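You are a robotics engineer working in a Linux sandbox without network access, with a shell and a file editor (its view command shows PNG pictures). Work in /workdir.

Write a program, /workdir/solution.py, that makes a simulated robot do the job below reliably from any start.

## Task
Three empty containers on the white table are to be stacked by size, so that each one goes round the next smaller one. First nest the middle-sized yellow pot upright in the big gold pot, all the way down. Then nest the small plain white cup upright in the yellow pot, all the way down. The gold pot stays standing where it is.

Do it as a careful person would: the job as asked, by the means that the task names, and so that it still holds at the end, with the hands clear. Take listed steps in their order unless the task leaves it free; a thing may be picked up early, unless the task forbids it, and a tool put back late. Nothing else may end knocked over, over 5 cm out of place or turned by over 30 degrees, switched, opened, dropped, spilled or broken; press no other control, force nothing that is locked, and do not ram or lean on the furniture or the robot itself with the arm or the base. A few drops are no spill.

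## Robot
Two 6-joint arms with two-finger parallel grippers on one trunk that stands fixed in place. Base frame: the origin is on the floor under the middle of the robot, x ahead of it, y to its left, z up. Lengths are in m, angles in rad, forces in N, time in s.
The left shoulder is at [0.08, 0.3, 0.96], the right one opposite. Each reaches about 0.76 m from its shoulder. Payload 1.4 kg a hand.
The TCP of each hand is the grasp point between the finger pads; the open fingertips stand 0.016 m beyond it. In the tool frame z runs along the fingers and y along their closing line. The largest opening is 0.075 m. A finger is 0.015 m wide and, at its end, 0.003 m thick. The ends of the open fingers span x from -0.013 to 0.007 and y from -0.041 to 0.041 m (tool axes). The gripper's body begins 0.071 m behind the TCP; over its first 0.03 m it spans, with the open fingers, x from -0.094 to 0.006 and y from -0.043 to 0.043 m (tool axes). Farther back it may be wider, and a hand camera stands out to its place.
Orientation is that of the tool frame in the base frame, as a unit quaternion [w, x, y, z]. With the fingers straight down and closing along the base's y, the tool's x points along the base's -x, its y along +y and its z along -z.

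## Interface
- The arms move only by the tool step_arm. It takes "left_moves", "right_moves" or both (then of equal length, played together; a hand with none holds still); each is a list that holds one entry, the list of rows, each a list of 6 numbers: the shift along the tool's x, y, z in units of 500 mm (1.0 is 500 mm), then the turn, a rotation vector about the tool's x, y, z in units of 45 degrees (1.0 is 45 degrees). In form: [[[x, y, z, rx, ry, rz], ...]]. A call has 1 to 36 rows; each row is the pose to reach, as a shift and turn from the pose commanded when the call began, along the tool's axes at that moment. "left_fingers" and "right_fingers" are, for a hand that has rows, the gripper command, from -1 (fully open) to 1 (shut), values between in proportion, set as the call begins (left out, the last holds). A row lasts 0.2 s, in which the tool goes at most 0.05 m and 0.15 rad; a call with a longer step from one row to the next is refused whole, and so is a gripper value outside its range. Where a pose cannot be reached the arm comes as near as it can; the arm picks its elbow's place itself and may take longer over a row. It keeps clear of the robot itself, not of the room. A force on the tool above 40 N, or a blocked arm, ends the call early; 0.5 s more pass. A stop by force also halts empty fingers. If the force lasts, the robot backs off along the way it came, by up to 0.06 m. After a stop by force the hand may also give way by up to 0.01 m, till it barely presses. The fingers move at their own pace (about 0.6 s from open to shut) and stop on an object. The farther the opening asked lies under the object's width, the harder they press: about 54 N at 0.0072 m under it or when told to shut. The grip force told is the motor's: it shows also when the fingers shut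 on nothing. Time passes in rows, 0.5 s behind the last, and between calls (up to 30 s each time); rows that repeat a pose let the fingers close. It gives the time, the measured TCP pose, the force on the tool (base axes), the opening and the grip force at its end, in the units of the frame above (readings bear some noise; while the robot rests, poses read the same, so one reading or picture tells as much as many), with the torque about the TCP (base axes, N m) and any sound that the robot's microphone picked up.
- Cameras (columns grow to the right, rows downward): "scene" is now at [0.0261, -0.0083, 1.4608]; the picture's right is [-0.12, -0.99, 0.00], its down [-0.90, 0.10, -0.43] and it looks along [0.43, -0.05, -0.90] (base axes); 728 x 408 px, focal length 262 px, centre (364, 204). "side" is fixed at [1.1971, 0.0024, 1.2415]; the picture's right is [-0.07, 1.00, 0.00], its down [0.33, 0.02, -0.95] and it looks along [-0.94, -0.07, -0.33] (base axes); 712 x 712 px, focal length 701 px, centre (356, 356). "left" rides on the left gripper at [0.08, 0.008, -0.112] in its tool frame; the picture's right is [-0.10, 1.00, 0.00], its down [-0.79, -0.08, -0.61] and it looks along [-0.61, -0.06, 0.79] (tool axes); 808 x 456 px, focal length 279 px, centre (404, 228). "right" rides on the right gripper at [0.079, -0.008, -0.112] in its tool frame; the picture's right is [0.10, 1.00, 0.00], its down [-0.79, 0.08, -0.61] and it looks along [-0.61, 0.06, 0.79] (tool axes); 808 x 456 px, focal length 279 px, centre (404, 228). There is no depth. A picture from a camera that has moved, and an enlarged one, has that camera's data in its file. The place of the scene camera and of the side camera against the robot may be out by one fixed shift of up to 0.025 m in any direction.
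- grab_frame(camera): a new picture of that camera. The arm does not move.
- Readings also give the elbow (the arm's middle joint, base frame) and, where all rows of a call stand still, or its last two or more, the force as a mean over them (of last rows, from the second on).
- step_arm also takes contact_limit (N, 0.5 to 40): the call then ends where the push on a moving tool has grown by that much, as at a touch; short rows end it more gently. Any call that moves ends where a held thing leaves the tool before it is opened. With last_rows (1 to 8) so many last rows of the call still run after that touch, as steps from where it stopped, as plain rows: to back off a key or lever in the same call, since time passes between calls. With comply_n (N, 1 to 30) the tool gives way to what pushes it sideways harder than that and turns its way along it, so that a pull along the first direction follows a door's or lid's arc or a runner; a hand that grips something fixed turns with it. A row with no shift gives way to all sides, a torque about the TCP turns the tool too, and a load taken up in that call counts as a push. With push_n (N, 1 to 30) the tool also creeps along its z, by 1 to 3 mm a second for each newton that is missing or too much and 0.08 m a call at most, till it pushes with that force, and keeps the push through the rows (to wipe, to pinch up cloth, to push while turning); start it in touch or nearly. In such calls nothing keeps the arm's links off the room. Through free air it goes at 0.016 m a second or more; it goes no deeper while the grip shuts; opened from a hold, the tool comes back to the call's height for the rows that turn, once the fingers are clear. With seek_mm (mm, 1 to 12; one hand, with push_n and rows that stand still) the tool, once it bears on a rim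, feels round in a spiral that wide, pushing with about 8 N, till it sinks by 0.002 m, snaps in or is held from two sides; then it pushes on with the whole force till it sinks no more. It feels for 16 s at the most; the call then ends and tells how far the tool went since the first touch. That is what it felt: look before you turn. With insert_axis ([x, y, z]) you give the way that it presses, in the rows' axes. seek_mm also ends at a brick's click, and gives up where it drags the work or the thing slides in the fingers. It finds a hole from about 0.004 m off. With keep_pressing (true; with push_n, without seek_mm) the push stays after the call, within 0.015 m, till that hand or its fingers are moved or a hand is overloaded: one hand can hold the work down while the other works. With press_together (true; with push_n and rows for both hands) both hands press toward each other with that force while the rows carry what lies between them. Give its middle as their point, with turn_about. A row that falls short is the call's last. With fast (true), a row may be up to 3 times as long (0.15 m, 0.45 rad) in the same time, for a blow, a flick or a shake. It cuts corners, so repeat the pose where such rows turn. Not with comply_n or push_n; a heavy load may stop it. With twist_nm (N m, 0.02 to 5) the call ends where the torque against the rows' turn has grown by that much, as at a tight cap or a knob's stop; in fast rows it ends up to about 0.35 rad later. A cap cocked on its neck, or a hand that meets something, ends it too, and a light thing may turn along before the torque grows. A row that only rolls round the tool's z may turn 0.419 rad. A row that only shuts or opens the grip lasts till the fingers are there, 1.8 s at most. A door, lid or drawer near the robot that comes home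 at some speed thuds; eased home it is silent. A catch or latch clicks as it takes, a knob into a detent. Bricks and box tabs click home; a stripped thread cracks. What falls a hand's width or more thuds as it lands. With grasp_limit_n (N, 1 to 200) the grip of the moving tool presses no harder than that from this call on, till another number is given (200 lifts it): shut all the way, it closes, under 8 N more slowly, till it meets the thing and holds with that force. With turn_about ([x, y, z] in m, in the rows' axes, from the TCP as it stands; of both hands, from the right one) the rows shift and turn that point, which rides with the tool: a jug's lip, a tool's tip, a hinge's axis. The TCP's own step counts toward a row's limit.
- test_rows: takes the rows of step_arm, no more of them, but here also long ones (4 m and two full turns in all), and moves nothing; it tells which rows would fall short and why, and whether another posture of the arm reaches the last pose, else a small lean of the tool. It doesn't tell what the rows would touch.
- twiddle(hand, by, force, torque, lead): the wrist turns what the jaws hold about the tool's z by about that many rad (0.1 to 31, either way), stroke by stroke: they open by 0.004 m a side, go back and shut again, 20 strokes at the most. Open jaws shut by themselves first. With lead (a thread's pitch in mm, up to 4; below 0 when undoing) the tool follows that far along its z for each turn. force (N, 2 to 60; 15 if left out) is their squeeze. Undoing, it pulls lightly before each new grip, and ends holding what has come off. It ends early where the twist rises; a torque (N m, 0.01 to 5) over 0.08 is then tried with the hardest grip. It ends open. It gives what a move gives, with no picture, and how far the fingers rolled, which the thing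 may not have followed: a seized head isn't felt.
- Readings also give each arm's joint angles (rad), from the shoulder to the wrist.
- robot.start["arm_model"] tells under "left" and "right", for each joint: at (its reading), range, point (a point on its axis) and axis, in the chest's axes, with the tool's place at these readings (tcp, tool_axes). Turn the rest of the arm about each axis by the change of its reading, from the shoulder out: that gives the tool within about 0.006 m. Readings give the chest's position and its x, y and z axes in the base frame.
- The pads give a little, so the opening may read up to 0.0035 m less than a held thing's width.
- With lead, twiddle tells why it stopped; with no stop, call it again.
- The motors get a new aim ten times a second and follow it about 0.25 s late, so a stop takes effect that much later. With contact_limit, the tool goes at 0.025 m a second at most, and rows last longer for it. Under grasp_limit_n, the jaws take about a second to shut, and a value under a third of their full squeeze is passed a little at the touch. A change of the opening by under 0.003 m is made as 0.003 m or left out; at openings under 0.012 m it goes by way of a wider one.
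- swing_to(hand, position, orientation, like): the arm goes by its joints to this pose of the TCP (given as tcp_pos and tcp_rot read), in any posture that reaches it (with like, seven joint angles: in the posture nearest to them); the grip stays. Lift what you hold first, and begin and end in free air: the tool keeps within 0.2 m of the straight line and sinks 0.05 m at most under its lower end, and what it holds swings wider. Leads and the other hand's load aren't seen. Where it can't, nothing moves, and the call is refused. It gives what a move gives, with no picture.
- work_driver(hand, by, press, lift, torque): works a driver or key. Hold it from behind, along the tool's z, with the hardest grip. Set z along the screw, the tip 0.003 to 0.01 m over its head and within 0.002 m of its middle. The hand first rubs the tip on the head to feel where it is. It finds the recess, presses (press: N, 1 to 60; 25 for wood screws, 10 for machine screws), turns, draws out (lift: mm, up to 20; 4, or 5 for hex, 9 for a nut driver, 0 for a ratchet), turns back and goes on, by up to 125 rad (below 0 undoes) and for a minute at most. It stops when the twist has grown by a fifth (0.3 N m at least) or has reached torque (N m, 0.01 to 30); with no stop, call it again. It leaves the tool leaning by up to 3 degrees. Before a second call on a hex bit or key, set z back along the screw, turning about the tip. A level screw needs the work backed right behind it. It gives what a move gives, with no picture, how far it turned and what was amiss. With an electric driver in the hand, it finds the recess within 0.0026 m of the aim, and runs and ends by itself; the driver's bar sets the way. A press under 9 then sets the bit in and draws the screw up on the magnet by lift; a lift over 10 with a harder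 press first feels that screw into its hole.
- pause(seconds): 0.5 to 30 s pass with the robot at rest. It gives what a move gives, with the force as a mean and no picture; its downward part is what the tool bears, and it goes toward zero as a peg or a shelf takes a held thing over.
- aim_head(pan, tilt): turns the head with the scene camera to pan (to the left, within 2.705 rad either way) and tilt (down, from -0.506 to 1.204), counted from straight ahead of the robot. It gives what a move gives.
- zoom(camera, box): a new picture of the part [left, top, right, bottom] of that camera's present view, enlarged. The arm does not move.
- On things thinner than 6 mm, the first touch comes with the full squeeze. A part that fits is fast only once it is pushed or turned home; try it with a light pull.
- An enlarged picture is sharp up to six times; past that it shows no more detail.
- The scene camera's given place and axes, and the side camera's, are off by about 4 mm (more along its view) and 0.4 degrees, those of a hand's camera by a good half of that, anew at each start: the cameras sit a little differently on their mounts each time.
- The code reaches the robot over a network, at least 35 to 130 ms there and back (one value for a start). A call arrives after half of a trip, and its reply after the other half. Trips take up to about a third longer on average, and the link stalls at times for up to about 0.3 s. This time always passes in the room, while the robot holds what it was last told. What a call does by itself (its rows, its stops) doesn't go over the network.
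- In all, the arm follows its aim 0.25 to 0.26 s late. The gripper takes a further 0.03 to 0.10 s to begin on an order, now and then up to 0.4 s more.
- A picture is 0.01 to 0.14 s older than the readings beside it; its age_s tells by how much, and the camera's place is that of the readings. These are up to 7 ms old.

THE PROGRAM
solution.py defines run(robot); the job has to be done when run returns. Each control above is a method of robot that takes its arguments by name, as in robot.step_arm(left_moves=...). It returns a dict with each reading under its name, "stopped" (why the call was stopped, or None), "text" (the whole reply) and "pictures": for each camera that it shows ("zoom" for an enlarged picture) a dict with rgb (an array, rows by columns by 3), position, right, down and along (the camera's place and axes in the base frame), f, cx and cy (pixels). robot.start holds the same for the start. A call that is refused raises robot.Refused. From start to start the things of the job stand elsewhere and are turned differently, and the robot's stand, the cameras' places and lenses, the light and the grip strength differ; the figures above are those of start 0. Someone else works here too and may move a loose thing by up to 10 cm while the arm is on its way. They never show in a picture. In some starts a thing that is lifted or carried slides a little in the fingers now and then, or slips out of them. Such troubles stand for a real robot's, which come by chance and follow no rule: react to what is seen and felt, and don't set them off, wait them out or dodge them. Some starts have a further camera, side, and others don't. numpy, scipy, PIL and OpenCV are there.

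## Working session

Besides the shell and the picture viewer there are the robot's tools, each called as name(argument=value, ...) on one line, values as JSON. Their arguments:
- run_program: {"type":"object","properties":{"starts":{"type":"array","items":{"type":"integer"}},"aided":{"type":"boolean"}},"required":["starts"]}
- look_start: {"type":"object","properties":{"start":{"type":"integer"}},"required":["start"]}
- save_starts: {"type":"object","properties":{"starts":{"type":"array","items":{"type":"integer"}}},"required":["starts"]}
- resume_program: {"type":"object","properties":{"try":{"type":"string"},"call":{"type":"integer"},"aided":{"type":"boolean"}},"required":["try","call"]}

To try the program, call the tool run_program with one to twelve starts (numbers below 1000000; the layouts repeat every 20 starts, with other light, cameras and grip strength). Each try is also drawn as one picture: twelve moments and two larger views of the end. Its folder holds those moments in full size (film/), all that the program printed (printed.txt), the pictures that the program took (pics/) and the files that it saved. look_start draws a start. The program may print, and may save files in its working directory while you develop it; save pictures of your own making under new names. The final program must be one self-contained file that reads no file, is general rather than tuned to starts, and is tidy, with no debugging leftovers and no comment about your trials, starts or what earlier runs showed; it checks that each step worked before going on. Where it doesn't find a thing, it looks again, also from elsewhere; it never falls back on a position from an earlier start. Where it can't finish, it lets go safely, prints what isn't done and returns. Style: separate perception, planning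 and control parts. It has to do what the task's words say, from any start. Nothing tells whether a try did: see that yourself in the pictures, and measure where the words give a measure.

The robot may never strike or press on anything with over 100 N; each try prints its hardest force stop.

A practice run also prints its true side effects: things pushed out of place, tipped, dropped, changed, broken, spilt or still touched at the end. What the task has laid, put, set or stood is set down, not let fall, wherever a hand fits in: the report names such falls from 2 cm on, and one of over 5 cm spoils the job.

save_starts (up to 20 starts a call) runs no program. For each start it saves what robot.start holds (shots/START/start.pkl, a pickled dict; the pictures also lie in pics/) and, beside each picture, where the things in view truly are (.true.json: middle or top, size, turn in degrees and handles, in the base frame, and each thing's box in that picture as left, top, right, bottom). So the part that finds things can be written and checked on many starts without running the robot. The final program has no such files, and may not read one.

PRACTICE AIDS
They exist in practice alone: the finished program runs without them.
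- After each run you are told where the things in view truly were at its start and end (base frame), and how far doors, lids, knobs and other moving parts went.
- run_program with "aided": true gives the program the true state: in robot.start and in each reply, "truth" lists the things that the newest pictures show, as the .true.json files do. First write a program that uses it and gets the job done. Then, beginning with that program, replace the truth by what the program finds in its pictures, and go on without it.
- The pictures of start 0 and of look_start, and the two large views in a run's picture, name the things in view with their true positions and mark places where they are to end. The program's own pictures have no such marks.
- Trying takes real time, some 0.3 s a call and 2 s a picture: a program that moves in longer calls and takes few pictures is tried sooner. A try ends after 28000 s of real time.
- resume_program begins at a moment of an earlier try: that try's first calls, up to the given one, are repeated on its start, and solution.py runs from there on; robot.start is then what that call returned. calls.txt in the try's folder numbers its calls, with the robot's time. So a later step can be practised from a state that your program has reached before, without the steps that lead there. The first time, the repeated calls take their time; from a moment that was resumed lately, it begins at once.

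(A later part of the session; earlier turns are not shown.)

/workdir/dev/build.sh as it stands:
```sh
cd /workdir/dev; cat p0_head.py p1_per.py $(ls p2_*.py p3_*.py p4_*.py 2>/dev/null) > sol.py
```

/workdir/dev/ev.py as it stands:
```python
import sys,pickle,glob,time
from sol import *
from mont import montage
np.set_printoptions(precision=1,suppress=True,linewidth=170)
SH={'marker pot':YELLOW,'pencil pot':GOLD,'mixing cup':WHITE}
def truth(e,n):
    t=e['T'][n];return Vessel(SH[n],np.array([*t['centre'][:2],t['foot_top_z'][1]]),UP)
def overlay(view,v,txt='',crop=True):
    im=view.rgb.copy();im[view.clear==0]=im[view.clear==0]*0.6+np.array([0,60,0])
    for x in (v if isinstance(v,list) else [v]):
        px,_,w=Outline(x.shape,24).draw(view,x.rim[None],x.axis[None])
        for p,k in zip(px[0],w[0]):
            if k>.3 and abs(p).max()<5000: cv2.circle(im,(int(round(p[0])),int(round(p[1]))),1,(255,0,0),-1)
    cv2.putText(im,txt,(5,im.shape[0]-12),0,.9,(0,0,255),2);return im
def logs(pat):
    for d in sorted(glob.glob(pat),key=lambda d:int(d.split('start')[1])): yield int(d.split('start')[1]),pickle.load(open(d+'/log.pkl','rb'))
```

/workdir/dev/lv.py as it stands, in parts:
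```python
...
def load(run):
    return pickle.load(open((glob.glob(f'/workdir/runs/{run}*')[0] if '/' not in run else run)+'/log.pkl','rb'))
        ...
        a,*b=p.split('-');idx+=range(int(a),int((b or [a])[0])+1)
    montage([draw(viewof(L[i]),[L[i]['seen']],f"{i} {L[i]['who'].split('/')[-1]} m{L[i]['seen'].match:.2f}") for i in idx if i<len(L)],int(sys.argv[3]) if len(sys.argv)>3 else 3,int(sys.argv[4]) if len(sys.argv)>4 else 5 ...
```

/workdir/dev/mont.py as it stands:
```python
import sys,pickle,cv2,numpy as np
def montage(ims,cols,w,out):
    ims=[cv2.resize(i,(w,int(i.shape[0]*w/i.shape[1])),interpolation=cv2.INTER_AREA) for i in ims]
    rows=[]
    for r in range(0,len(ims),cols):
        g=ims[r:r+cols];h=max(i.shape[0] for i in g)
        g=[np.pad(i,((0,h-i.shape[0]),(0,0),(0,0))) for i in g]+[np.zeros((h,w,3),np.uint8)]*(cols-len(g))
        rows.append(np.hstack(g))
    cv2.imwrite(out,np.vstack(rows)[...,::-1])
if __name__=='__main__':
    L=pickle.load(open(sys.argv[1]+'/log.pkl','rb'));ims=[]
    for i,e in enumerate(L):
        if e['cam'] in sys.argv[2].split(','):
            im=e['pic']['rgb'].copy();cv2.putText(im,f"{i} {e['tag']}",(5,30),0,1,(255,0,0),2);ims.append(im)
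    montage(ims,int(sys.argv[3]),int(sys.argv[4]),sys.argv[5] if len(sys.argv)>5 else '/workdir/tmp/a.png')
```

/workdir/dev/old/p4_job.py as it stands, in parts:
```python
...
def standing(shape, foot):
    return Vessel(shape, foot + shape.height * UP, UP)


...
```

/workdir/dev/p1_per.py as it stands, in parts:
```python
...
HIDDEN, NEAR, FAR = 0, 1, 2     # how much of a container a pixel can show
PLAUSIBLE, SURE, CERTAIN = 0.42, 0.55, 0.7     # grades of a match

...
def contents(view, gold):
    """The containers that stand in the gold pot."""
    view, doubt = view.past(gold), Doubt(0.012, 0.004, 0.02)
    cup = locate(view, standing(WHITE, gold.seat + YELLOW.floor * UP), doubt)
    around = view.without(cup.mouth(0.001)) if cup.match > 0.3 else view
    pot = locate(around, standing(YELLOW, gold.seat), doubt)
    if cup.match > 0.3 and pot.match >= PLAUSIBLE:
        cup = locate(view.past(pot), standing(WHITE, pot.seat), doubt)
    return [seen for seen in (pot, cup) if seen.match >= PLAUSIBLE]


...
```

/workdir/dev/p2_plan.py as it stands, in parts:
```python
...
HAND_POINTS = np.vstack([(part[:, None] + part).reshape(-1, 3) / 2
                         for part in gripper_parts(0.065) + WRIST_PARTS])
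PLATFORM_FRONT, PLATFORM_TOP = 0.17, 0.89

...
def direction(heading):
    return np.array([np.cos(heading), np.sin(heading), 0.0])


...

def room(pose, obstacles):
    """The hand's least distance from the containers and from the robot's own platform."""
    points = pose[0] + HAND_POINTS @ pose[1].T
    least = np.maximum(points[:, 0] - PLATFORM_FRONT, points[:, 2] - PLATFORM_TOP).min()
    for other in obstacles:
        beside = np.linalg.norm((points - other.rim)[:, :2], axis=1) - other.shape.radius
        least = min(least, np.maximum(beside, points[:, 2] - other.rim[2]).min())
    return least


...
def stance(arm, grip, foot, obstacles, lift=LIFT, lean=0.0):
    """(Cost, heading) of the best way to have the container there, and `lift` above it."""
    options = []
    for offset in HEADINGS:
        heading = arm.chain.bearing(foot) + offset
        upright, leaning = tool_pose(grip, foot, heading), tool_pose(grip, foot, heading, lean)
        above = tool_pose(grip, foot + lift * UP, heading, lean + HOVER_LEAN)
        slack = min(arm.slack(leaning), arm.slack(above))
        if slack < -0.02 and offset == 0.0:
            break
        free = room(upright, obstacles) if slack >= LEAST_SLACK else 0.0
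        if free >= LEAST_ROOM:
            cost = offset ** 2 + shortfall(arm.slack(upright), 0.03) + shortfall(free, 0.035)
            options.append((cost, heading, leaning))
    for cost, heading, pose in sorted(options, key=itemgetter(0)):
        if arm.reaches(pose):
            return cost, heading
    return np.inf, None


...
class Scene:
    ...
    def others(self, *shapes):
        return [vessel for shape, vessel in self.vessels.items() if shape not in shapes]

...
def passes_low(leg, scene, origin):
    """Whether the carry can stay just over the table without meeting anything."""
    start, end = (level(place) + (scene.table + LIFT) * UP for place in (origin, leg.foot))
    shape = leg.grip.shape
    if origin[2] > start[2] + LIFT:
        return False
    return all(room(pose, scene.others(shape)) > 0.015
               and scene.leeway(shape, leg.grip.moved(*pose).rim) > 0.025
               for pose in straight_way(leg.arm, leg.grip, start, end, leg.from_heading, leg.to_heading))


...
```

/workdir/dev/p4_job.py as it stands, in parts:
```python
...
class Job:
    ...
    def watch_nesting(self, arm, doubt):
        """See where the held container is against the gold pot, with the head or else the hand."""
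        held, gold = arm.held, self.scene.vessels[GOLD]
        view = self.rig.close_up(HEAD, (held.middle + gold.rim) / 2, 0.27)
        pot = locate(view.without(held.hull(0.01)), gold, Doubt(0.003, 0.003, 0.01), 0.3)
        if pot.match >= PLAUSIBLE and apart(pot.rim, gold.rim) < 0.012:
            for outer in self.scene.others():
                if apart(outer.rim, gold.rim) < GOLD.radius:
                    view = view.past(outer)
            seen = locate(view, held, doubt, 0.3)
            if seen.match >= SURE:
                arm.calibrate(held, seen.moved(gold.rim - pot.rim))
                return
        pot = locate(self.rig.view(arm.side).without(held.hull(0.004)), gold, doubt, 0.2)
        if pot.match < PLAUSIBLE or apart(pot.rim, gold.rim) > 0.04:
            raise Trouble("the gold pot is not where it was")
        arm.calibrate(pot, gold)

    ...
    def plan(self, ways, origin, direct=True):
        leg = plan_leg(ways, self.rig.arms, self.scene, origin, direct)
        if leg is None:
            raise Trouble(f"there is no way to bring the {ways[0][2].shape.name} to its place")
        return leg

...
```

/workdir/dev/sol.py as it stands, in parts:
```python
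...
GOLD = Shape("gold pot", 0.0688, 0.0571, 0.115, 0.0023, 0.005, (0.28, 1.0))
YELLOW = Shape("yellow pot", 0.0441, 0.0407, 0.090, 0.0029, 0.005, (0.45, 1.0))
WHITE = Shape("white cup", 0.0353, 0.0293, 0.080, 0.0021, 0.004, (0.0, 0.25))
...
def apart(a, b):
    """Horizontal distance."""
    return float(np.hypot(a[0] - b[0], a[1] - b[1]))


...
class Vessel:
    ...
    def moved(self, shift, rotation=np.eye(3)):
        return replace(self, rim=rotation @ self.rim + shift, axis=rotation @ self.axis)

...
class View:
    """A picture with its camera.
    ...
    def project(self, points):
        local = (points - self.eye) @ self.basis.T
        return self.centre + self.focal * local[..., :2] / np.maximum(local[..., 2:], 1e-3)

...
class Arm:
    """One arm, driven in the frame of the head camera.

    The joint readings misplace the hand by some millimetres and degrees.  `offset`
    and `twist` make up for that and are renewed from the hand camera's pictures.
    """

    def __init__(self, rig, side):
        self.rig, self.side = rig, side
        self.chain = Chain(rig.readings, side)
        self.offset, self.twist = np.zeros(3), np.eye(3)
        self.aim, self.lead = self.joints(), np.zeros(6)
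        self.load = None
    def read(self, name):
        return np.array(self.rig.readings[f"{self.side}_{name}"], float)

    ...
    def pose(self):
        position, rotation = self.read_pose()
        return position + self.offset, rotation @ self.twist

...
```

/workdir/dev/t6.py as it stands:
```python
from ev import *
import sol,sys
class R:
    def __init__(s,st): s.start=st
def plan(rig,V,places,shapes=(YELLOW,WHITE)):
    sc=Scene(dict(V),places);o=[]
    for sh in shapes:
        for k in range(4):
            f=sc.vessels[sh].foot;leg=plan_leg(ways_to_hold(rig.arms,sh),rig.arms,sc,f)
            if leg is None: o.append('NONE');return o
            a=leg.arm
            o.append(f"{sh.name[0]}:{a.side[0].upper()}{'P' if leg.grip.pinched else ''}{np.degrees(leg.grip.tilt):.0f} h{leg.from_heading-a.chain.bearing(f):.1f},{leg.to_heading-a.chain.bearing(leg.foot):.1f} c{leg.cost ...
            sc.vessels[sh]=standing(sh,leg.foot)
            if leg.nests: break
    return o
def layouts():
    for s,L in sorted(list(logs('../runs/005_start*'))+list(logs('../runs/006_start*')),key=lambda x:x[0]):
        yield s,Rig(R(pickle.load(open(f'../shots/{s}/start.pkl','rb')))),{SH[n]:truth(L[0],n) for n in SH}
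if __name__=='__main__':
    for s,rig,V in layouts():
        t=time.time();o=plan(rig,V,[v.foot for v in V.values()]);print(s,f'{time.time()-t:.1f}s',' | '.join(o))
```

```bash
cd /workdir/dev; python - <<'E'
from ev import *
st=pickle.load(open('../shots/4/start.pkl','rb'));ims=[]
for cam in ('scene','side'):
    if cam not in st['pictures']: continue
    v=View(st['pictures'][cam]);im=cv2.resize(v.rgb,None,fx=2,fy=2)
    for z,c in((.89,(255,0,0)),(.76,(0,160,255))):
        for x in np.arange(0.0,.41,.1):
            for y in np.arange(.2,.81,.1):
                p=(v.project(np.array([x if z<.8 else x-.03,y,z]))*2).astype(int)
                if z>.8 and x>.25: continue
                cv2.circle(im,tuple(p),3,c,-1);cv2.putText(im,f"{(x if z<.8 else x-.03)*100:.0f},{y*100:.0f}",tuple(p),0,.4,c,1)
    ims.append(im)
print([i.shape for i in ims]);montage(ims[:1],1,1456,'/workdir/tmp/a.png')
E
```

```text
[(816, 1456, 3), (1424, 1424, 3)]
```

View /workdir/tmp/a.png

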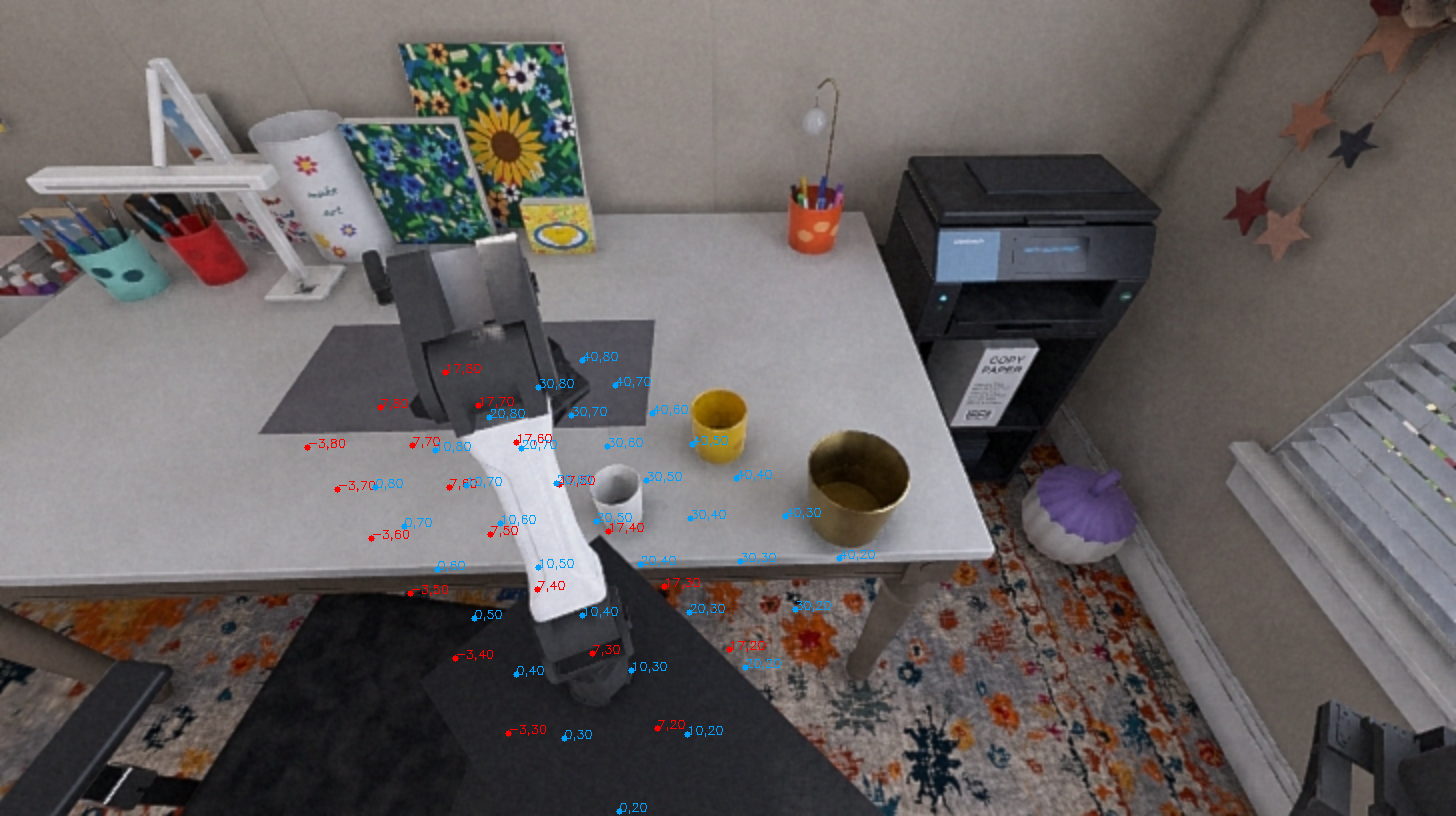

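```bash
cd /workdir/dev; python - <<'E'
def sub(f,a,b,n=1):
    s=open(f).read();assert s.count(a)==n,(f,a);open(f,'w').write(s.replace(a,b))
f='p2_plan.py'
sub(f,'PLATFORM_FRONT, PLATFORM_TOP = 0.17, 0.89','PLATFORM_CORNER = np.array([0.17, 0.43, 0.89])     # of the robot\'s own platform\nBASE_RADIUS = 0.06')
sub(f,'''def room(pose, obstacles):
    """The hand's least distance from the containers and from the robot's own platform."""
    points = pose[0] + HAND_POINTS @ pose[1].T
    least = np.maximum(points[:, 0] - PLATFORM_FRONT, points[:, 2] - PLATFORM_TOP).min()
''','''def room(arm, pose, obstacles):
    """The hand's least distance from the containers, the robot's platform and the arm's base."""
    points = pose[0] + HAND_POINTS @ pose[1].T
    least = min((np.abs(points) - PLATFORM_CORNER).max(1).min(),
                np.linalg.norm((points - arm.chain.base)[:, :2], axis=1).min() - BASE_RADIUS)
''')
sub(f,'room(upright, obstacles)','room(arm, upright, obstacles)')
sub(f,'room(pose, scene.others(shape))','room(leg.arm, pose, scene.others(shape))')
sub('p1_per.py','PLAUSIBLE, SURE, CERTAIN = 0.42, 0.55, 0.7','FAINT, PLAUSIBLE, SURE, CERTAIN = 0.28, 0.42, 0.55, 0.7')
sub('p1_per.py','cup.match > 0.3','cup.match >= FAINT',2)
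sub('p4_job.py','if pot.match < PLAUSIBLE or apart(pot.rim, gold.rim) > 0.04','if pot.match < FAINT or apart(pot.rim, gold.rim) > 0.04')
E
bash build.sh; cat > t19.py <<'E'
from t6 import *
for s,rig,V in layouts():
    if s!=4: continue
    P=[v.foot for v in V.values()];print(plan(rig,V,P))
    for a in np.arange(8)*np.pi/4:
        W=dict(V);W[WHITE]=V[WHITE].moved(.1*direction(a));W[YELLOW]=standing(YELLOW,V[GOLD].seat)
        print(np.round(W[WHITE].rim*100),plan(rig,W,P,(WHITE,)))
E
python t19.py
cat > ../solution.py <<'E'
import sys; sys.path.insert(0,'/workdir/dev')
import spy
def run(robot): spy.run(robot)
E
```

```text
['y:L28 h0.0,0.0 c0.0 N', 'w:L28 h0.6,0.0 c0.7 N']
[33. 49. 84.] ['w:L28 h0.2,0.0 c0.0 N']
[30. 56. 84.] ['w:L28 h0.2,0.0 c0.0 N']
[23. 59. 84.] ['w:L28 h-0.2,0.0 c0.0 N']
[16. 56. 84.] ['w:L28 h-0.6,0.0 c0.5 N']
[13. 49. 84.] ['w:L12 h0.4,0.0 c1.0 N']
[16. 42. 84.] ['NONE']
[23. 39. 84.] ['w:L12 h-0.6,0.0 c1.2 N']
[30. 42. 84.] ['w:L28 h0.6,0.0 c0.4 N']
```

run_program(starts=[26,27,37,28,21,22,24,29,32,39,23,36], aided=true)

```text
start 26: the program ran to its end; ended at 228 s after 114 calls; force stops 0; side effects: none; picture: runs/014_start26/film.png
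truly, at the start (base frame, m): marker pot middle [0.687, -0.059, 0.805], turned -166.0 degrees; pencil pot middle [0.518, -0.161, 0.818], turned -40.0 degrees; mixing cup middle [0.54, 0.271, 0.8], turned 3.0 degrees
truly, at the end (base frame, m): marker pot middle [0.52, -0.162, 0.81], turned -142.0 degrees; pencil pot middle [0.518, -0.161, 0.818], turned -40.0 degrees; mixing cup middle [0.518, -0.163, 0.81], turned -41.0 degrees
[25s #11] Setback: there is no way to bring the yellow pot to its place.
[227s #114] Done: the white cup stands in the yellow pot, and that in the gold pot.
real 680s | gold pot true [ 518. -161.] z760 tilt0 | yellow pot true [ 520. -162.] z765 tilt0 | white cup true [ 518. -163.] z770 tilt0

start 27: the program ran to its end; ended at 120 s after 60 calls; force stops 0; side effects: none; picture: runs/014_start27/film.png
truly, at the start (base frame, m): marker pot middle [0.633, 0.183, 0.805], turned -91.0 degrees; pencil pot middle [0.557, -0.018, 0.818], turned 100.0 degrees; mixing cup middle [0.544, 0.473, 0.8], turned 46.0 degrees
truly, at the end (base frame, m): marker pot middle [0.56, -0.016, 0.81], turned -111.0 degrees; pencil pot middle [0.557, -0.018, 0.818], turned 100.0 degrees; mixing cup middle [0.562, -0.014, 0.81], turned -2.0 degrees
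[119s #60] Done: the white cup stands in the yellow pot, and that in the gold pot.
real 344s | gold pot true [557. -18.] z760 tilt0 | yellow pot true [560. -16.] z765 tilt0 | white cup true [562. -14.] z770 tilt0

start 37: the program ran to its end; ended at 169 s after 89 calls; force stops 0; side effects: none; picture: runs/014_start37/film.png
truly, at the start (base frame, m): marker pot middle [0.61, -0.034, 0.805], turned -32.0 degrees; pencil pot middle [0.408, -0.199, 0.818], turned 151.0 degrees; mixing cup middle [0.501, 0.277, 0.8], turned 21.0 degrees; desk mat middle [0.73, 0.39, 0.761], turned -90.0 degrees
truly, at the end (base frame, m): marker pot middle [0.412, -0.201, 0.81], turned -44.0 degrees; pencil pot middle [0.408, -0.199, 0.818], turned 151.0 degrees; mixing cup middle [0.408, -0.2, 0.81], turned -23.0 degrees
[72s #38] Setback: the white cup is not where it was.
[168s #89] Done: the white cup stands in the yellow pot, and that in the gold pot.
real 549s | gold pot true [ 408. -199.] z760 tilt0 | yellow pot true [ 412. -201.] z765 tilt0 | white cup true [ 408. -200.] z770 tilt0

start 28: the program ran to its end; ended at 172 s after 93 calls; force stops 0; side effects: none; picture: runs/014_start28/film.png
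truly, at the start (base frame, m): marker pot middle [0.477, 0.017, 0.805], turned 90.0 degrees; pencil pot middle [0.52, -0.176, 0.818], turned -126.0 degrees; mixing cup middle [0.681, 0.103, 0.8], turned -159.0 degrees
truly, at the end (base frame, m): marker pot middle [0.522, -0.177, 0.81], turned 66.0 degrees; pencil pot middle [0.52, -0.176, 0.818], turned -126.0 degrees; mixing cup middle [0.521, -0.178, 0.81], turned 173.0 degrees
[69s #36] Setback: the white cup is not where it was.
[171s #93] Done: the white cup stands in the yellow pot, and that in the gold pot.
real 524s | gold pot true [ 520. -176.] z760 tilt0 | yellow pot true [ 522. -177.] z765 tilt0 | white cup true [ 521. -178.] z770 tilt0

start 21: the program ran to its end; ended at 160 s after 84 calls; force stops 0; side effects: none; picture: runs/014_start21/film.png
truly, at the start (base frame, m): marker pot middle [0.577, 0.032, 0.805], turned 89.0 degrees; pencil pot middle [0.669, -0.169, 0.818], turned -37.0 degrees; mixing cup middle [0.644, 0.164, 0.8], turned 76.0 degrees
truly, at the end (base frame, m): marker pot middle [0.665, -0.171, 0.81], turned 68.0 degrees; pencil pot middle [0.669, -0.169, 0.818], turned -37.0 degrees; mixing cup middle [0.663, -0.171, 0.81], turned 48.0 degrees
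[159s #84] Done: the white cup stands in the yellow pot, and that in the gold pot.
real 464s | gold pot true [ 669. -169.] z760 tilt0 | yellow pot true [ 665. -171.] z765 tilt0 | white cup true [ 663. -171.] z770 tilt0

start 22: the program ran to its end; ended at 120 s after 67 calls; force stops 0; side effects: none; picture: runs/014_start22/film.png
truly, at the start (base frame, m): marker pot middle [0.517, 0.228, 0.805], turned 168.0 degrees; pencil pot middle [0.612, 0.048, 0.818], turned 164.0 degrees; mixing cup middle [0.428, 0.464, 0.8], turned 119.0 degrees; desk mat middle [0.73, 0.54, 0.761], turned -90.0 degrees
truly, at the end (base frame, m): marker pot middle [0.614, 0.049, 0.81], turned 152.0 degrees; pencil pot middle [0.612, 0.048, 0.818], turned 164.0 degrees; mixing cup middle [0.614, 0.051, 0.81], turned 69.0 degrees
[65s #36] Setback: the white cup is not where it was.
[120s #67] Done: the white cup stands in the yellow pot, and that in the gold pot.
real 322s | gold pot true [612.  48.] z760 tilt0 | yellow pot true [614.  49.] z765 tilt0 | white cup true [614.  51.] z770 tilt0

start 24: the program ran to its end; ended at 127 s after 68 calls; force stops 0; side effects: none; picture: runs/014_start24/film.png
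truly, at the start (base frame, m): marker pot middle [0.429, 0.476, 0.805], turned 38.0 degrees; pencil pot middle [0.465, 0.244, 0.818], turned -59.0 degrees; mixing cup middle [0.231, 0.489, 0.8], turned 23.0 degrees
truly, at the end (base frame, m): marker pot middle [0.466, 0.244, 0.81], turned 5.0 degrees; pencil pot middle [0.465, 0.244, 0.818], turned -59.0 degrees; mixing cup middle [0.467, 0.245, 0.81], turned -10.0 degrees
[70s #38] Setback: the white cup is not where it was.
[126s #68] Done: the white cup stands in the yellow pot, and that in the gold pot.
real 388s | gold pot true [465. 244.] z760 tilt0 | yellow pot true [466. 244.] z765 tilt0 | white cup true [467. 245.] z770 tilt0

start 29: the program ran to its end; ended at 224 s after 120 calls; force stops 0; side effects: none; picture: runs/014_start29/film.png
truly, at the start (base frame, m): marker pot middle [0.527, 0.185, 0.805], turned -70.0 degrees; pencil pot middle [0.604, -0.094, 0.818], turned 117.0 degrees; mixing cup middle [0.433, 0.316, 0.8], turned -178.0 degrees
truly, at the end (base frame, m): marker pot middle [0.609, -0.096, 0.81], turned -103.0 degrees; pencil pot middle [0.604, -0.094, 0.818], turned 117.0 degrees; mixing cup middle [0.607, -0.095, 0.81], turned 131.0 degrees
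[19s #11] Setback: the yellow pot is not where it was.
[75s #42] Setback: the yellow pot is not where it was.
[224s #120] Done: the white cup stands in the yellow pot, and that in the gold pot.
real 674s | gold pot true [604. -94.] z760 tilt0 | yellow pot true [609. -96.] z765 tilt0 | white cup true [607. -95.] z770 tilt0

start 32: the program ran to its end; ended at 225 s after 122 calls; force stops 0; side effects: none; picture: runs/014_start32/film.png
truly, at the start (base frame, m): marker pot middle [0.615, 0.029, 0.805], turned -118.0 degrees; pencil pot middle [0.475, -0.211, 0.818], turned 79.0 degrees; mixing cup middle [0.5, 0.239, 0.8], turned 117.0 degrees
truly, at the end (base frame, m): marker pot middle [0.476, -0.211, 0.81], turned -134.0 degrees; pencil pot middle [0.475, -0.211, 0.818], turned 79.0 degrees; mixing cup middle [0.473, -0.21, 0.81], turned 61.0 degrees
[123s #66] Setback: the white cup is not where it was.
[224s #122] Done: the white cup stands in the yellow pot, and that in the gold pot.
real 715s | gold pot true [ 475. -211.] z760 tilt0 | yellow pot true [ 476. -211.] z765 tilt0 | white cup true [ 473. -210.] z770 tilt0

start 39: the program ran to its end; ended at 200 s after 103 calls; force stops 0; side effects: none; picture: runs/014_start39/film.png
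truly, at the start (base frame, m): marker pot middle [0.633, 0.171, 0.805], turned -37.0 degrees; pencil pot middle [0.57, -0.2, 0.818], turned 70.0 degrees; mixing cup middle [0.479, 0.207, 0.8], turned -100.0 degrees
truly, at the end (base frame, m): marker pot middle [0.571, -0.2, 0.81], turned -79.0 degrees; pencil pot middle [0.57, -0.2, 0.818], turned 70.0 degrees; mixing cup middle [0.568, -0.2, 0.81], turned -139.0 degrees
[199s #103] Done: the white cup stands in the yellow pot, and that in the gold pot.
real 636s | gold pot true [ 570. -200.] z760 tilt0 | yellow pot true [ 571. -200.] z765 tilt0 | white cup true [ 568. -200.] z770 tilt0

start 23: the program ran to its end; ended at 95 s after 58 calls; force stops 0; side effects: none; picture: runs/014_start23/film.png
truly, at the start (base frame, m): marker pot middle [0.532, 0.122, 0.805], turned -113.0 degrees; pencil pot middle [0.596, -0.112, 0.818], turned -101.0 degrees; mixing cup middle [0.562, 0.39, 0.8], turned 36.0 degrees
truly, at the end (base frame, m): marker pot middle [0.602, -0.114, 0.81], turned -135.0 degrees; pencil pot middle [0.596, -0.112, 0.818], turned -101.0 degrees; mixing cup middle [0.562, 0.39, 0.8], turned 36.0 degrees
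[74s #42] Setback: there is no way to bring the white cup to its place.
[79s #46] Setback: there is no way to bring the white cup to its place.
[83s #50] Setback: there is no way to bring the white cup to its place.
[88s #54] Setback: there is no way to bring the white cup to its place.
[93s #58] Setback: there is no way to bring the white cup to its place.
[93s #58] Not done: the white cup was not seen to stand in the yellow pot.
real 297s | gold pot true [ 596. -112.] z760 tilt0 | yellow pot true [ 602. -114.] z765 tilt0 | white cup true [562. 390.] z760 tilt0

start 36: the program ran to its end; ended at 151 s after 80 calls; force stops 0; side effects: none; picture: runs/014_start36/film.png
truly, at the start (base frame, m): marker pot middle [0.45, -0.088, 0.805], turned -72.0 degrees; pencil pot middle [0.544, -0.272, 0.818], turned -129.0 degrees; mixing cup middle [0.598, 0.147, 0.8], turned -160.0 degrees; chair seat middle [0.563, 0.519, 0.552], turned to 0.0 degrees (shut 0.0, open 360.0)
truly, at the end (base frame, m): marker pot middle [0.55, -0.274, 0.81], turned -98.0 degrees; pencil pot middle [0.544, -0.272, 0.818], turned -129.0 degrees; mixing cup middle [0.55, -0.276, 0.81], turned 152.0 degrees
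truly, parts that move: chair seat turns from 0 (shut) to 360 (open) degrees: 0 at the start, 0 to 0 on the way, 0 at the end
[150s #80] Done: the white cup stands in the yellow pot, and that in the gold pot.
real 476s | gold pot true [ 544. -272.] z760 tilt0 | yellow pot true [ 550. -274.] z765 tilt0 | white cup true [ 550. -276.] z770 tilt0
```

```bash
cd /workdir/runs; grep -B8 -m1 "no way" 014_start23/dbg.txt | cut -c1-220; echo;  grep -B8 -A8 -m1 "no way" 014_start26/dbg.txt | cut -c1-220; echo; grep -B2 "not where" 014_start29/dbg.txt | cut -c1-220; grep PLAN 014_start26/dbg.txt 014_start28/dbg.txt 014_start32/dbg.txt 014_start37/dbg.txt
```

```text
  #35 t64.6 right lower at[ 610.8 -114.1  849.3] err[5.5 1.  5.4] [ 0.1 -1.  -0.1] gap0.0672 F[2.6 1.6 2.2] off[-0.3  5.1 10.1] tw[-1.1 -6.7  1. ]
  #37 t68.8 right park at[ 616.1 -113.8  948.9] err[5.2 0.2 0.8] [ 0.1 -1.1 -0.1] gap0.0122 F[ 1.   0.9 -2.2] off[-0.3  5.1 10.1] tw[-1.1 -6.7  1. ]
  #38 t73.0 right park at[ 316.8 -324.1 1053.9] err[-2.   1.9  3.9] [-0.  -1.1 -0.2] gap0.0122 F[2.5 1.4 1.8] off[-0.3  5.1 10.1] tw[-1.1 -6.7  1. ]
  [20] #41 scenez search/find_standing gold pot m0.93 d[ 4.4 -5.9 -7.1] a0.1 mid[ 608.5 -113.9] z753 lean0.1 | true [ 596. -112.] z760 tilt0
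  [21] #41 scenez search/contents white cup m0.04 d[-1.2  1.5 -0.2] a0.1 mid[ 607.1 -112.5] z763 lean0.1 | true [562. 390.] z760 tilt0
  [22] #41 scenez search/contents yellow pot m0.97 d[ 4.2 -1.2  1.5] a0.3 mid[ 612.9 -115.2] z759 lean0.3 | true [ 602. -114.] z765 tilt0
  [23] #42 scenez search/find_standing white cup m0.89 d[-4.2 -4.  -2.2] a0.3 mid[576.  384.1] z751 lean0.3 | true [562. 390.] z760 tilt0
PLAN None
[74s #42] Setback: there is no way to bring the white cup to its place.

  [1] #7 scenez search/contents white cup m0.01 d[-26.7 -21.1  -1.3] a0.3 mid[ 487.1 -164.2] z769 lean0.3 | true [540. 271.] z760 tilt0
  [2] #7 scenez search/contents yellow pot m0.26 d[  3.2 -21.8   1.2] a0.1 mid[ 517.2 -164.7] z766 lean0.1 | true [687. -59.] z760 tilt0
  [3] #8 scenez search/find_standing yellow pot m0.97 d[-2.1  1.9 -0.9] a0.2 mid[682.1 -42.2] z759 lean0.2 | true [687. -59.] z760 tilt0
  [4] #9 scenez search/find_standing white cup m0.91 d[2.9 0.5 0.9] a0.3 mid[535.  284.7] z761 lean0.3 | true [540. 271.] z760 tilt0
PLAN yellow pot left tilt65 pinchTrue nestsFalse h790 foot[524.4  70.8 760.1] c1.5
  #10 t25.2 left fetch at[644.    9.4 946.7] err[-2.1 -1.7 -1.4] [-0.3  0.9 -0.1] gap0.0122 F[-1.5  1.6  0.5] off[0. 0. 0.] tw[0. 0. 0.]
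  [5] #11 left fetch/sight yellow pot m0.96 d[  4.8 -12.2 -12.8] a2.9 mid[684.5 -53.9] z747 lean2.9 | true [687. -59.] z760 tilt0
PLAN None
[25s #11] Setback: there is no way to bring the yellow pot to its place.
  #12 t34.7 left park at[ 299.6  400.7 1049.4] err[ 0.  -0.5 -0.6] [-0.1 -0.8  0.1] gap0.0122 F[ 0.4 -0.6 -2.1] off[-10.3  13.   10. ] tw[-0.2 -2.9  0.4]
  [6] #15 scenez search/find_standing gold pot m0.92 d[-10.1  -2.9   0.1] a0.2 mid[ 514.  -143.1] z760 lean0.2 | true [ 518. -161.] z760 tilt0
  [7] #15 scenez search/contents white cup m0.00 d[ -2.6 -17.    0.3] a0.1 mid[ 511.3 -160. ] z770 lean0.1 | true [540. 271.] z760 tilt0
  [8] #15 scenez search/contents yellow pot m0.23 d[  3.  -21.9   0.9] a0.2 mid[ 517. -165.] z766 lean0.2 | true [687. -59.] z760 tilt0
  [9] #16 scenez search/find_standing yellow pot m0.97 d[-2.2  1.9 -0.8] a0.2 mid[682.  -42.1] z759 lean0.2 | true [687. -59.] z760 tilt0
  [10] #17 scenez search/find_standing white cup m0.91 d[2.9 0.5 0.9] a0.3 mid[535.  284.7] z761 lean0.3 | true [540. 271.] z760 tilt0
PLAN yellow pot right tilt65 pinchTrue nestsFalse h790 foot[524.4  70.8 760.1] c1.6
  #18 t48.9 right fetch at[633.4  -4.5 943.8] err[ 1.3 -2.8 -4.3] [ 0.1  0.8 -0.1] gap0.0114 F[-3.2 -1.6  0.7] off[0. 0. 0.] tw[0. 0. 0.]

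  #10 t19.2 left fetch at[454.7 200.8 945.7] err[-1.2 -1.6 -1.1] [-0.4  0.5 -0.1] gap0.0123 F[-0.5  1.2  0.1] off[0. 0. 0.] tw[0. 0. 0.]
  [5] #11 left fetch/sight yellow pot m0.96 d[ 24.2 -10.2   6.4] a3.0 mid[531.  180.2] z769 lean3.0 | true [527. 185.] z760 tilt0
[19s #11] Setback: the yellow pot is not where it was.
--
  #41 t75.3 right fetch at[476.5  60.  945. ] err[ 0.2 -1.4 -2.8] [-0.1  0.7 -0.1] gap0.0123 F[-8.5 -9.2 -3.7] off[0. 0. 0.] tw[0. 0. 0.]
  [24] #42 right fetch/sight yellow pot m0.96 d[ 26.5 -11.   -0.7] a1.7 mid[540.4  81.8] z762 lean1.7 | true [538.  88.] z760 tilt0
[75s #42] Setback: the yellow pot is not where it was.
014_start26/dbg.txt:PLAN yellow pot left tilt65 pinchTrue nestsFalse h790 foot[524.4  70.8 760.1] c1.5
014_start26/dbg.txt:PLAN None
014_start26/dbg.txt:PLAN yellow pot right tilt65 pinchTrue nestsFalse h790 foot[524.4  70.8 760.1] c1.6
014_start26/dbg.txt:PLAN yellow pot right tilt65 pinchTrue nestsFalse h790 foot[524.4  70.8 760.1] c1.6
014_start26/dbg.txt:PLAN yellow pot right tilt63 pinchTrue nestsFalse h790 foot[524.4  70.8 760.1] c0.0
014_start26/dbg.txt:PLAN yellow pot right tilt35 pinchFalse nestsTrue h905 foot[ 509.3 -144.5  765.1] c0.2
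014_start26/dbg.txt:PLAN yellow pot right tilt35 pinchFalse nestsTrue h905 foot[ 509.3 -144.5  765.1] c0.1
014_start26/dbg.txt:PLAN yellow pot right tilt34 pinchFalse nestsTrue h905 foot[ 509.3 -144.5  765.1] c0.0
014_start26/dbg.txt:PLAN white cup left tilt28 pinchFalse nestsFalse h790 foot[524.4  70.8 759.8] c0.0
014_start26/dbg.txt:PLAN white cup left tilt28 pinchFalse nestsFalse h790 foot[524.4  70.8 759.8] c0.0
014_start26/dbg.txt:PLAN white cup left tilt27 pinchFalse nestsFalse h790 foot[524.4  70.8 759.8] c0.0
014_start26/dbg.txt:PLAN white cup right tilt33 pinchFalse nestsTrue h905 foot[ 512.  -144.9  771.2] c0.3
014_start26/dbg.txt:PLAN white cup right tilt33 pinchFalse nestsTrue h905 foot[ 512.  -144.9  771.2] c0.2
014_start26/dbg.txt:PLAN white cup right tilt31 pinchFalse nestsTrue h905 foot[ 512.  -144.9  771.2] c0.0
014_start28/dbg.txt:PLAN yellow pot right tilt28 pinchFalse nestsTrue h901 foot[ 485.8 -175.7  760.6] c0.0
014_start28/dbg.txt:PLAN yellow pot right tilt28 pinchFalse nestsTrue h901 foot[ 485.8 -175.7  760.6] c0.0
014_start28/dbg.txt:PLAN yellow pot right tilt28 pinchFalse nestsTrue h901 foot[ 485.8 -175.7  760.6] c0.0
014_start28/dbg.txt:PLAN white cup left tilt42 pinchTrue nestsFalse h785 foot[480.   31.2 755.2] c0.8
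014_start28/dbg.txt:PLAN white cup left tilt42 pinchTrue nestsFalse h785 foot[480.   31.2 755.1] c0.8
014_start28/dbg.txt:PLAN white cup left tilt48 pinchTrue nestsFalse h785 foot[480.   31.2 755.1] c0.8
014_start28/dbg.txt:PLAN white cup left tilt47 pinchTrue nestsFalse h785 foot[480.   31.2 755.1] c0.0
014_start28/dbg.txt:PLAN white cup right tilt28 pinchFalse nestsTrue h900 foot[ 489.  -175.8  766.8] c0.0
014_start28/dbg.txt:PLAN white cup right tilt28 pinchFalse nestsTrue h900 foot[ 489.  -175.8  766.8] c0.0
014_start28/dbg.txt:PLAN white cup right tilt28 pinchFalse nestsTrue h900 foot[ 489.  -175.8  766.8] c0.0
014_start32/dbg.txt:PLAN yellow pot right tilt45 pinchFalse nestsTrue h903 foot[ 474.3 -210.8  762.9] c1.4
014_start32/dbg.txt:PLAN yellow pot right tilt42 pinchFalse nestsTrue h903 foot[ 474.3 -210.8  762.9] c1.2
014_start32/dbg.txt:PLAN yellow pot right tilt44 pinchFalse nestsTrue h903 foot[ 474.3 -210.8  762.9] c0.0
014_start32/dbg.txt:PLAN white cup left tilt28 pinchFalse nestsFalse h788 foot[534.1  18.  757.6] c0.0
014_start32/dbg.txt:PLAN white cup left tilt28 pinchFalse nestsFalse h788 foot[534.1  18.  757.6] c0.0
014_start32/dbg.txt:PLAN white cup left tilt28 pinchFalse nestsFalse h788 foot[534.1  18.  757.6] c0.0
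014_start32/dbg.txt:PLAN white cup right tilt28 pinchFalse nestsTrue h903 foot[ 476.8 -209.9  769.4] c0.0
014_start32/dbg.txt:PLAN white cup right tilt28 pinchFalse nestsTrue h903 foot[ 476.8 -209.9  769.4] c0.0
014_start32/dbg.txt:PLAN white cup left tilt28 pinchFalse nestsFalse h788 foot[515.2  52.7 757.6] c0.0
014_start32/dbg.txt:PLAN white cup left tilt28 pinchFalse nestsFalse h788 foot[515.2  52.7 757.6] c0.0
014_start32/dbg.txt:PLAN white cup left tilt28 pinchFalse nestsFalse h788 foot[515.2  52.7 757.6] c0.0
014_start32/dbg.txt:PLAN white cup right tilt28 pinchFalse nestsTrue h903 foot[ 476.9 -209.9  769.4] c0.0
014_start32/dbg.txt:PLAN white cup right tilt28 pinchFalse nestsTrue h903 foot[ 476.9 -209.9  769.4] c0.0
014_start32/dbg.txt:PLAN white cup right tilt28 pinchFalse nestsTrue h903 foot[ 476.9 -209.9  769.4] c0.0
014_start37/dbg.txt:PLAN yellow pot right tilt33 pinchFalse nestsTrue h899 foot[ 383.9 -204.8  759. ] c0.1
014_start37/dbg.txt:PLAN yellow pot right tilt35 pinchFalse nestsTrue h899 foot[ 383.9 -204.8  759. ] c0.2
014_start37/dbg.txt:PLAN yellow pot right tilt35 pinchFalse nestsTrue h899 foot[ 383.9 -204.8  759. ] c0.0
014_start37/dbg.txt:PLAN white cup left tilt33 pinchFalse nestsTrue h899 foot[ 389.8 -202.1  765. ] c0.5
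014_start37/dbg.txt:PLAN white cup left tilt28 pinchFalse nestsFalse h784 foot[466.6  59.9 753.6] c0.0
014_start37/dbg.txt:PLAN white cup left tilt28 pinchFalse nestsFalse h783 foot[466.6  59.9 753.5] c0.0
014_start37/dbg.txt:PLAN white cup left tilt28 pinchFalse nestsFalse h783 foot[466.6  59.9 753.5] c0.0
014_start37/dbg.txt:PLAN white cup left tilt28 pinchFalse nestsFalse h783 foot[466.6  59.9 753.5] c0.0
014_start37/dbg.txt:PLAN white cup right tilt28 pinchFalse nestsTrue h899 foot[ 388.7 -205.4  764.9] c0.0
014_start37/dbg.txt:PLAN white cup right tilt28 pinchFalse nestsTrue h899 foot[ 388.7 -205.4  764.9] c0.0
014_start37/dbg.txt:PLAN white cup right tilt26 pinchFalse nestsTrue h899 foot[ 388.7 -205.4  764.9] c0.0
```

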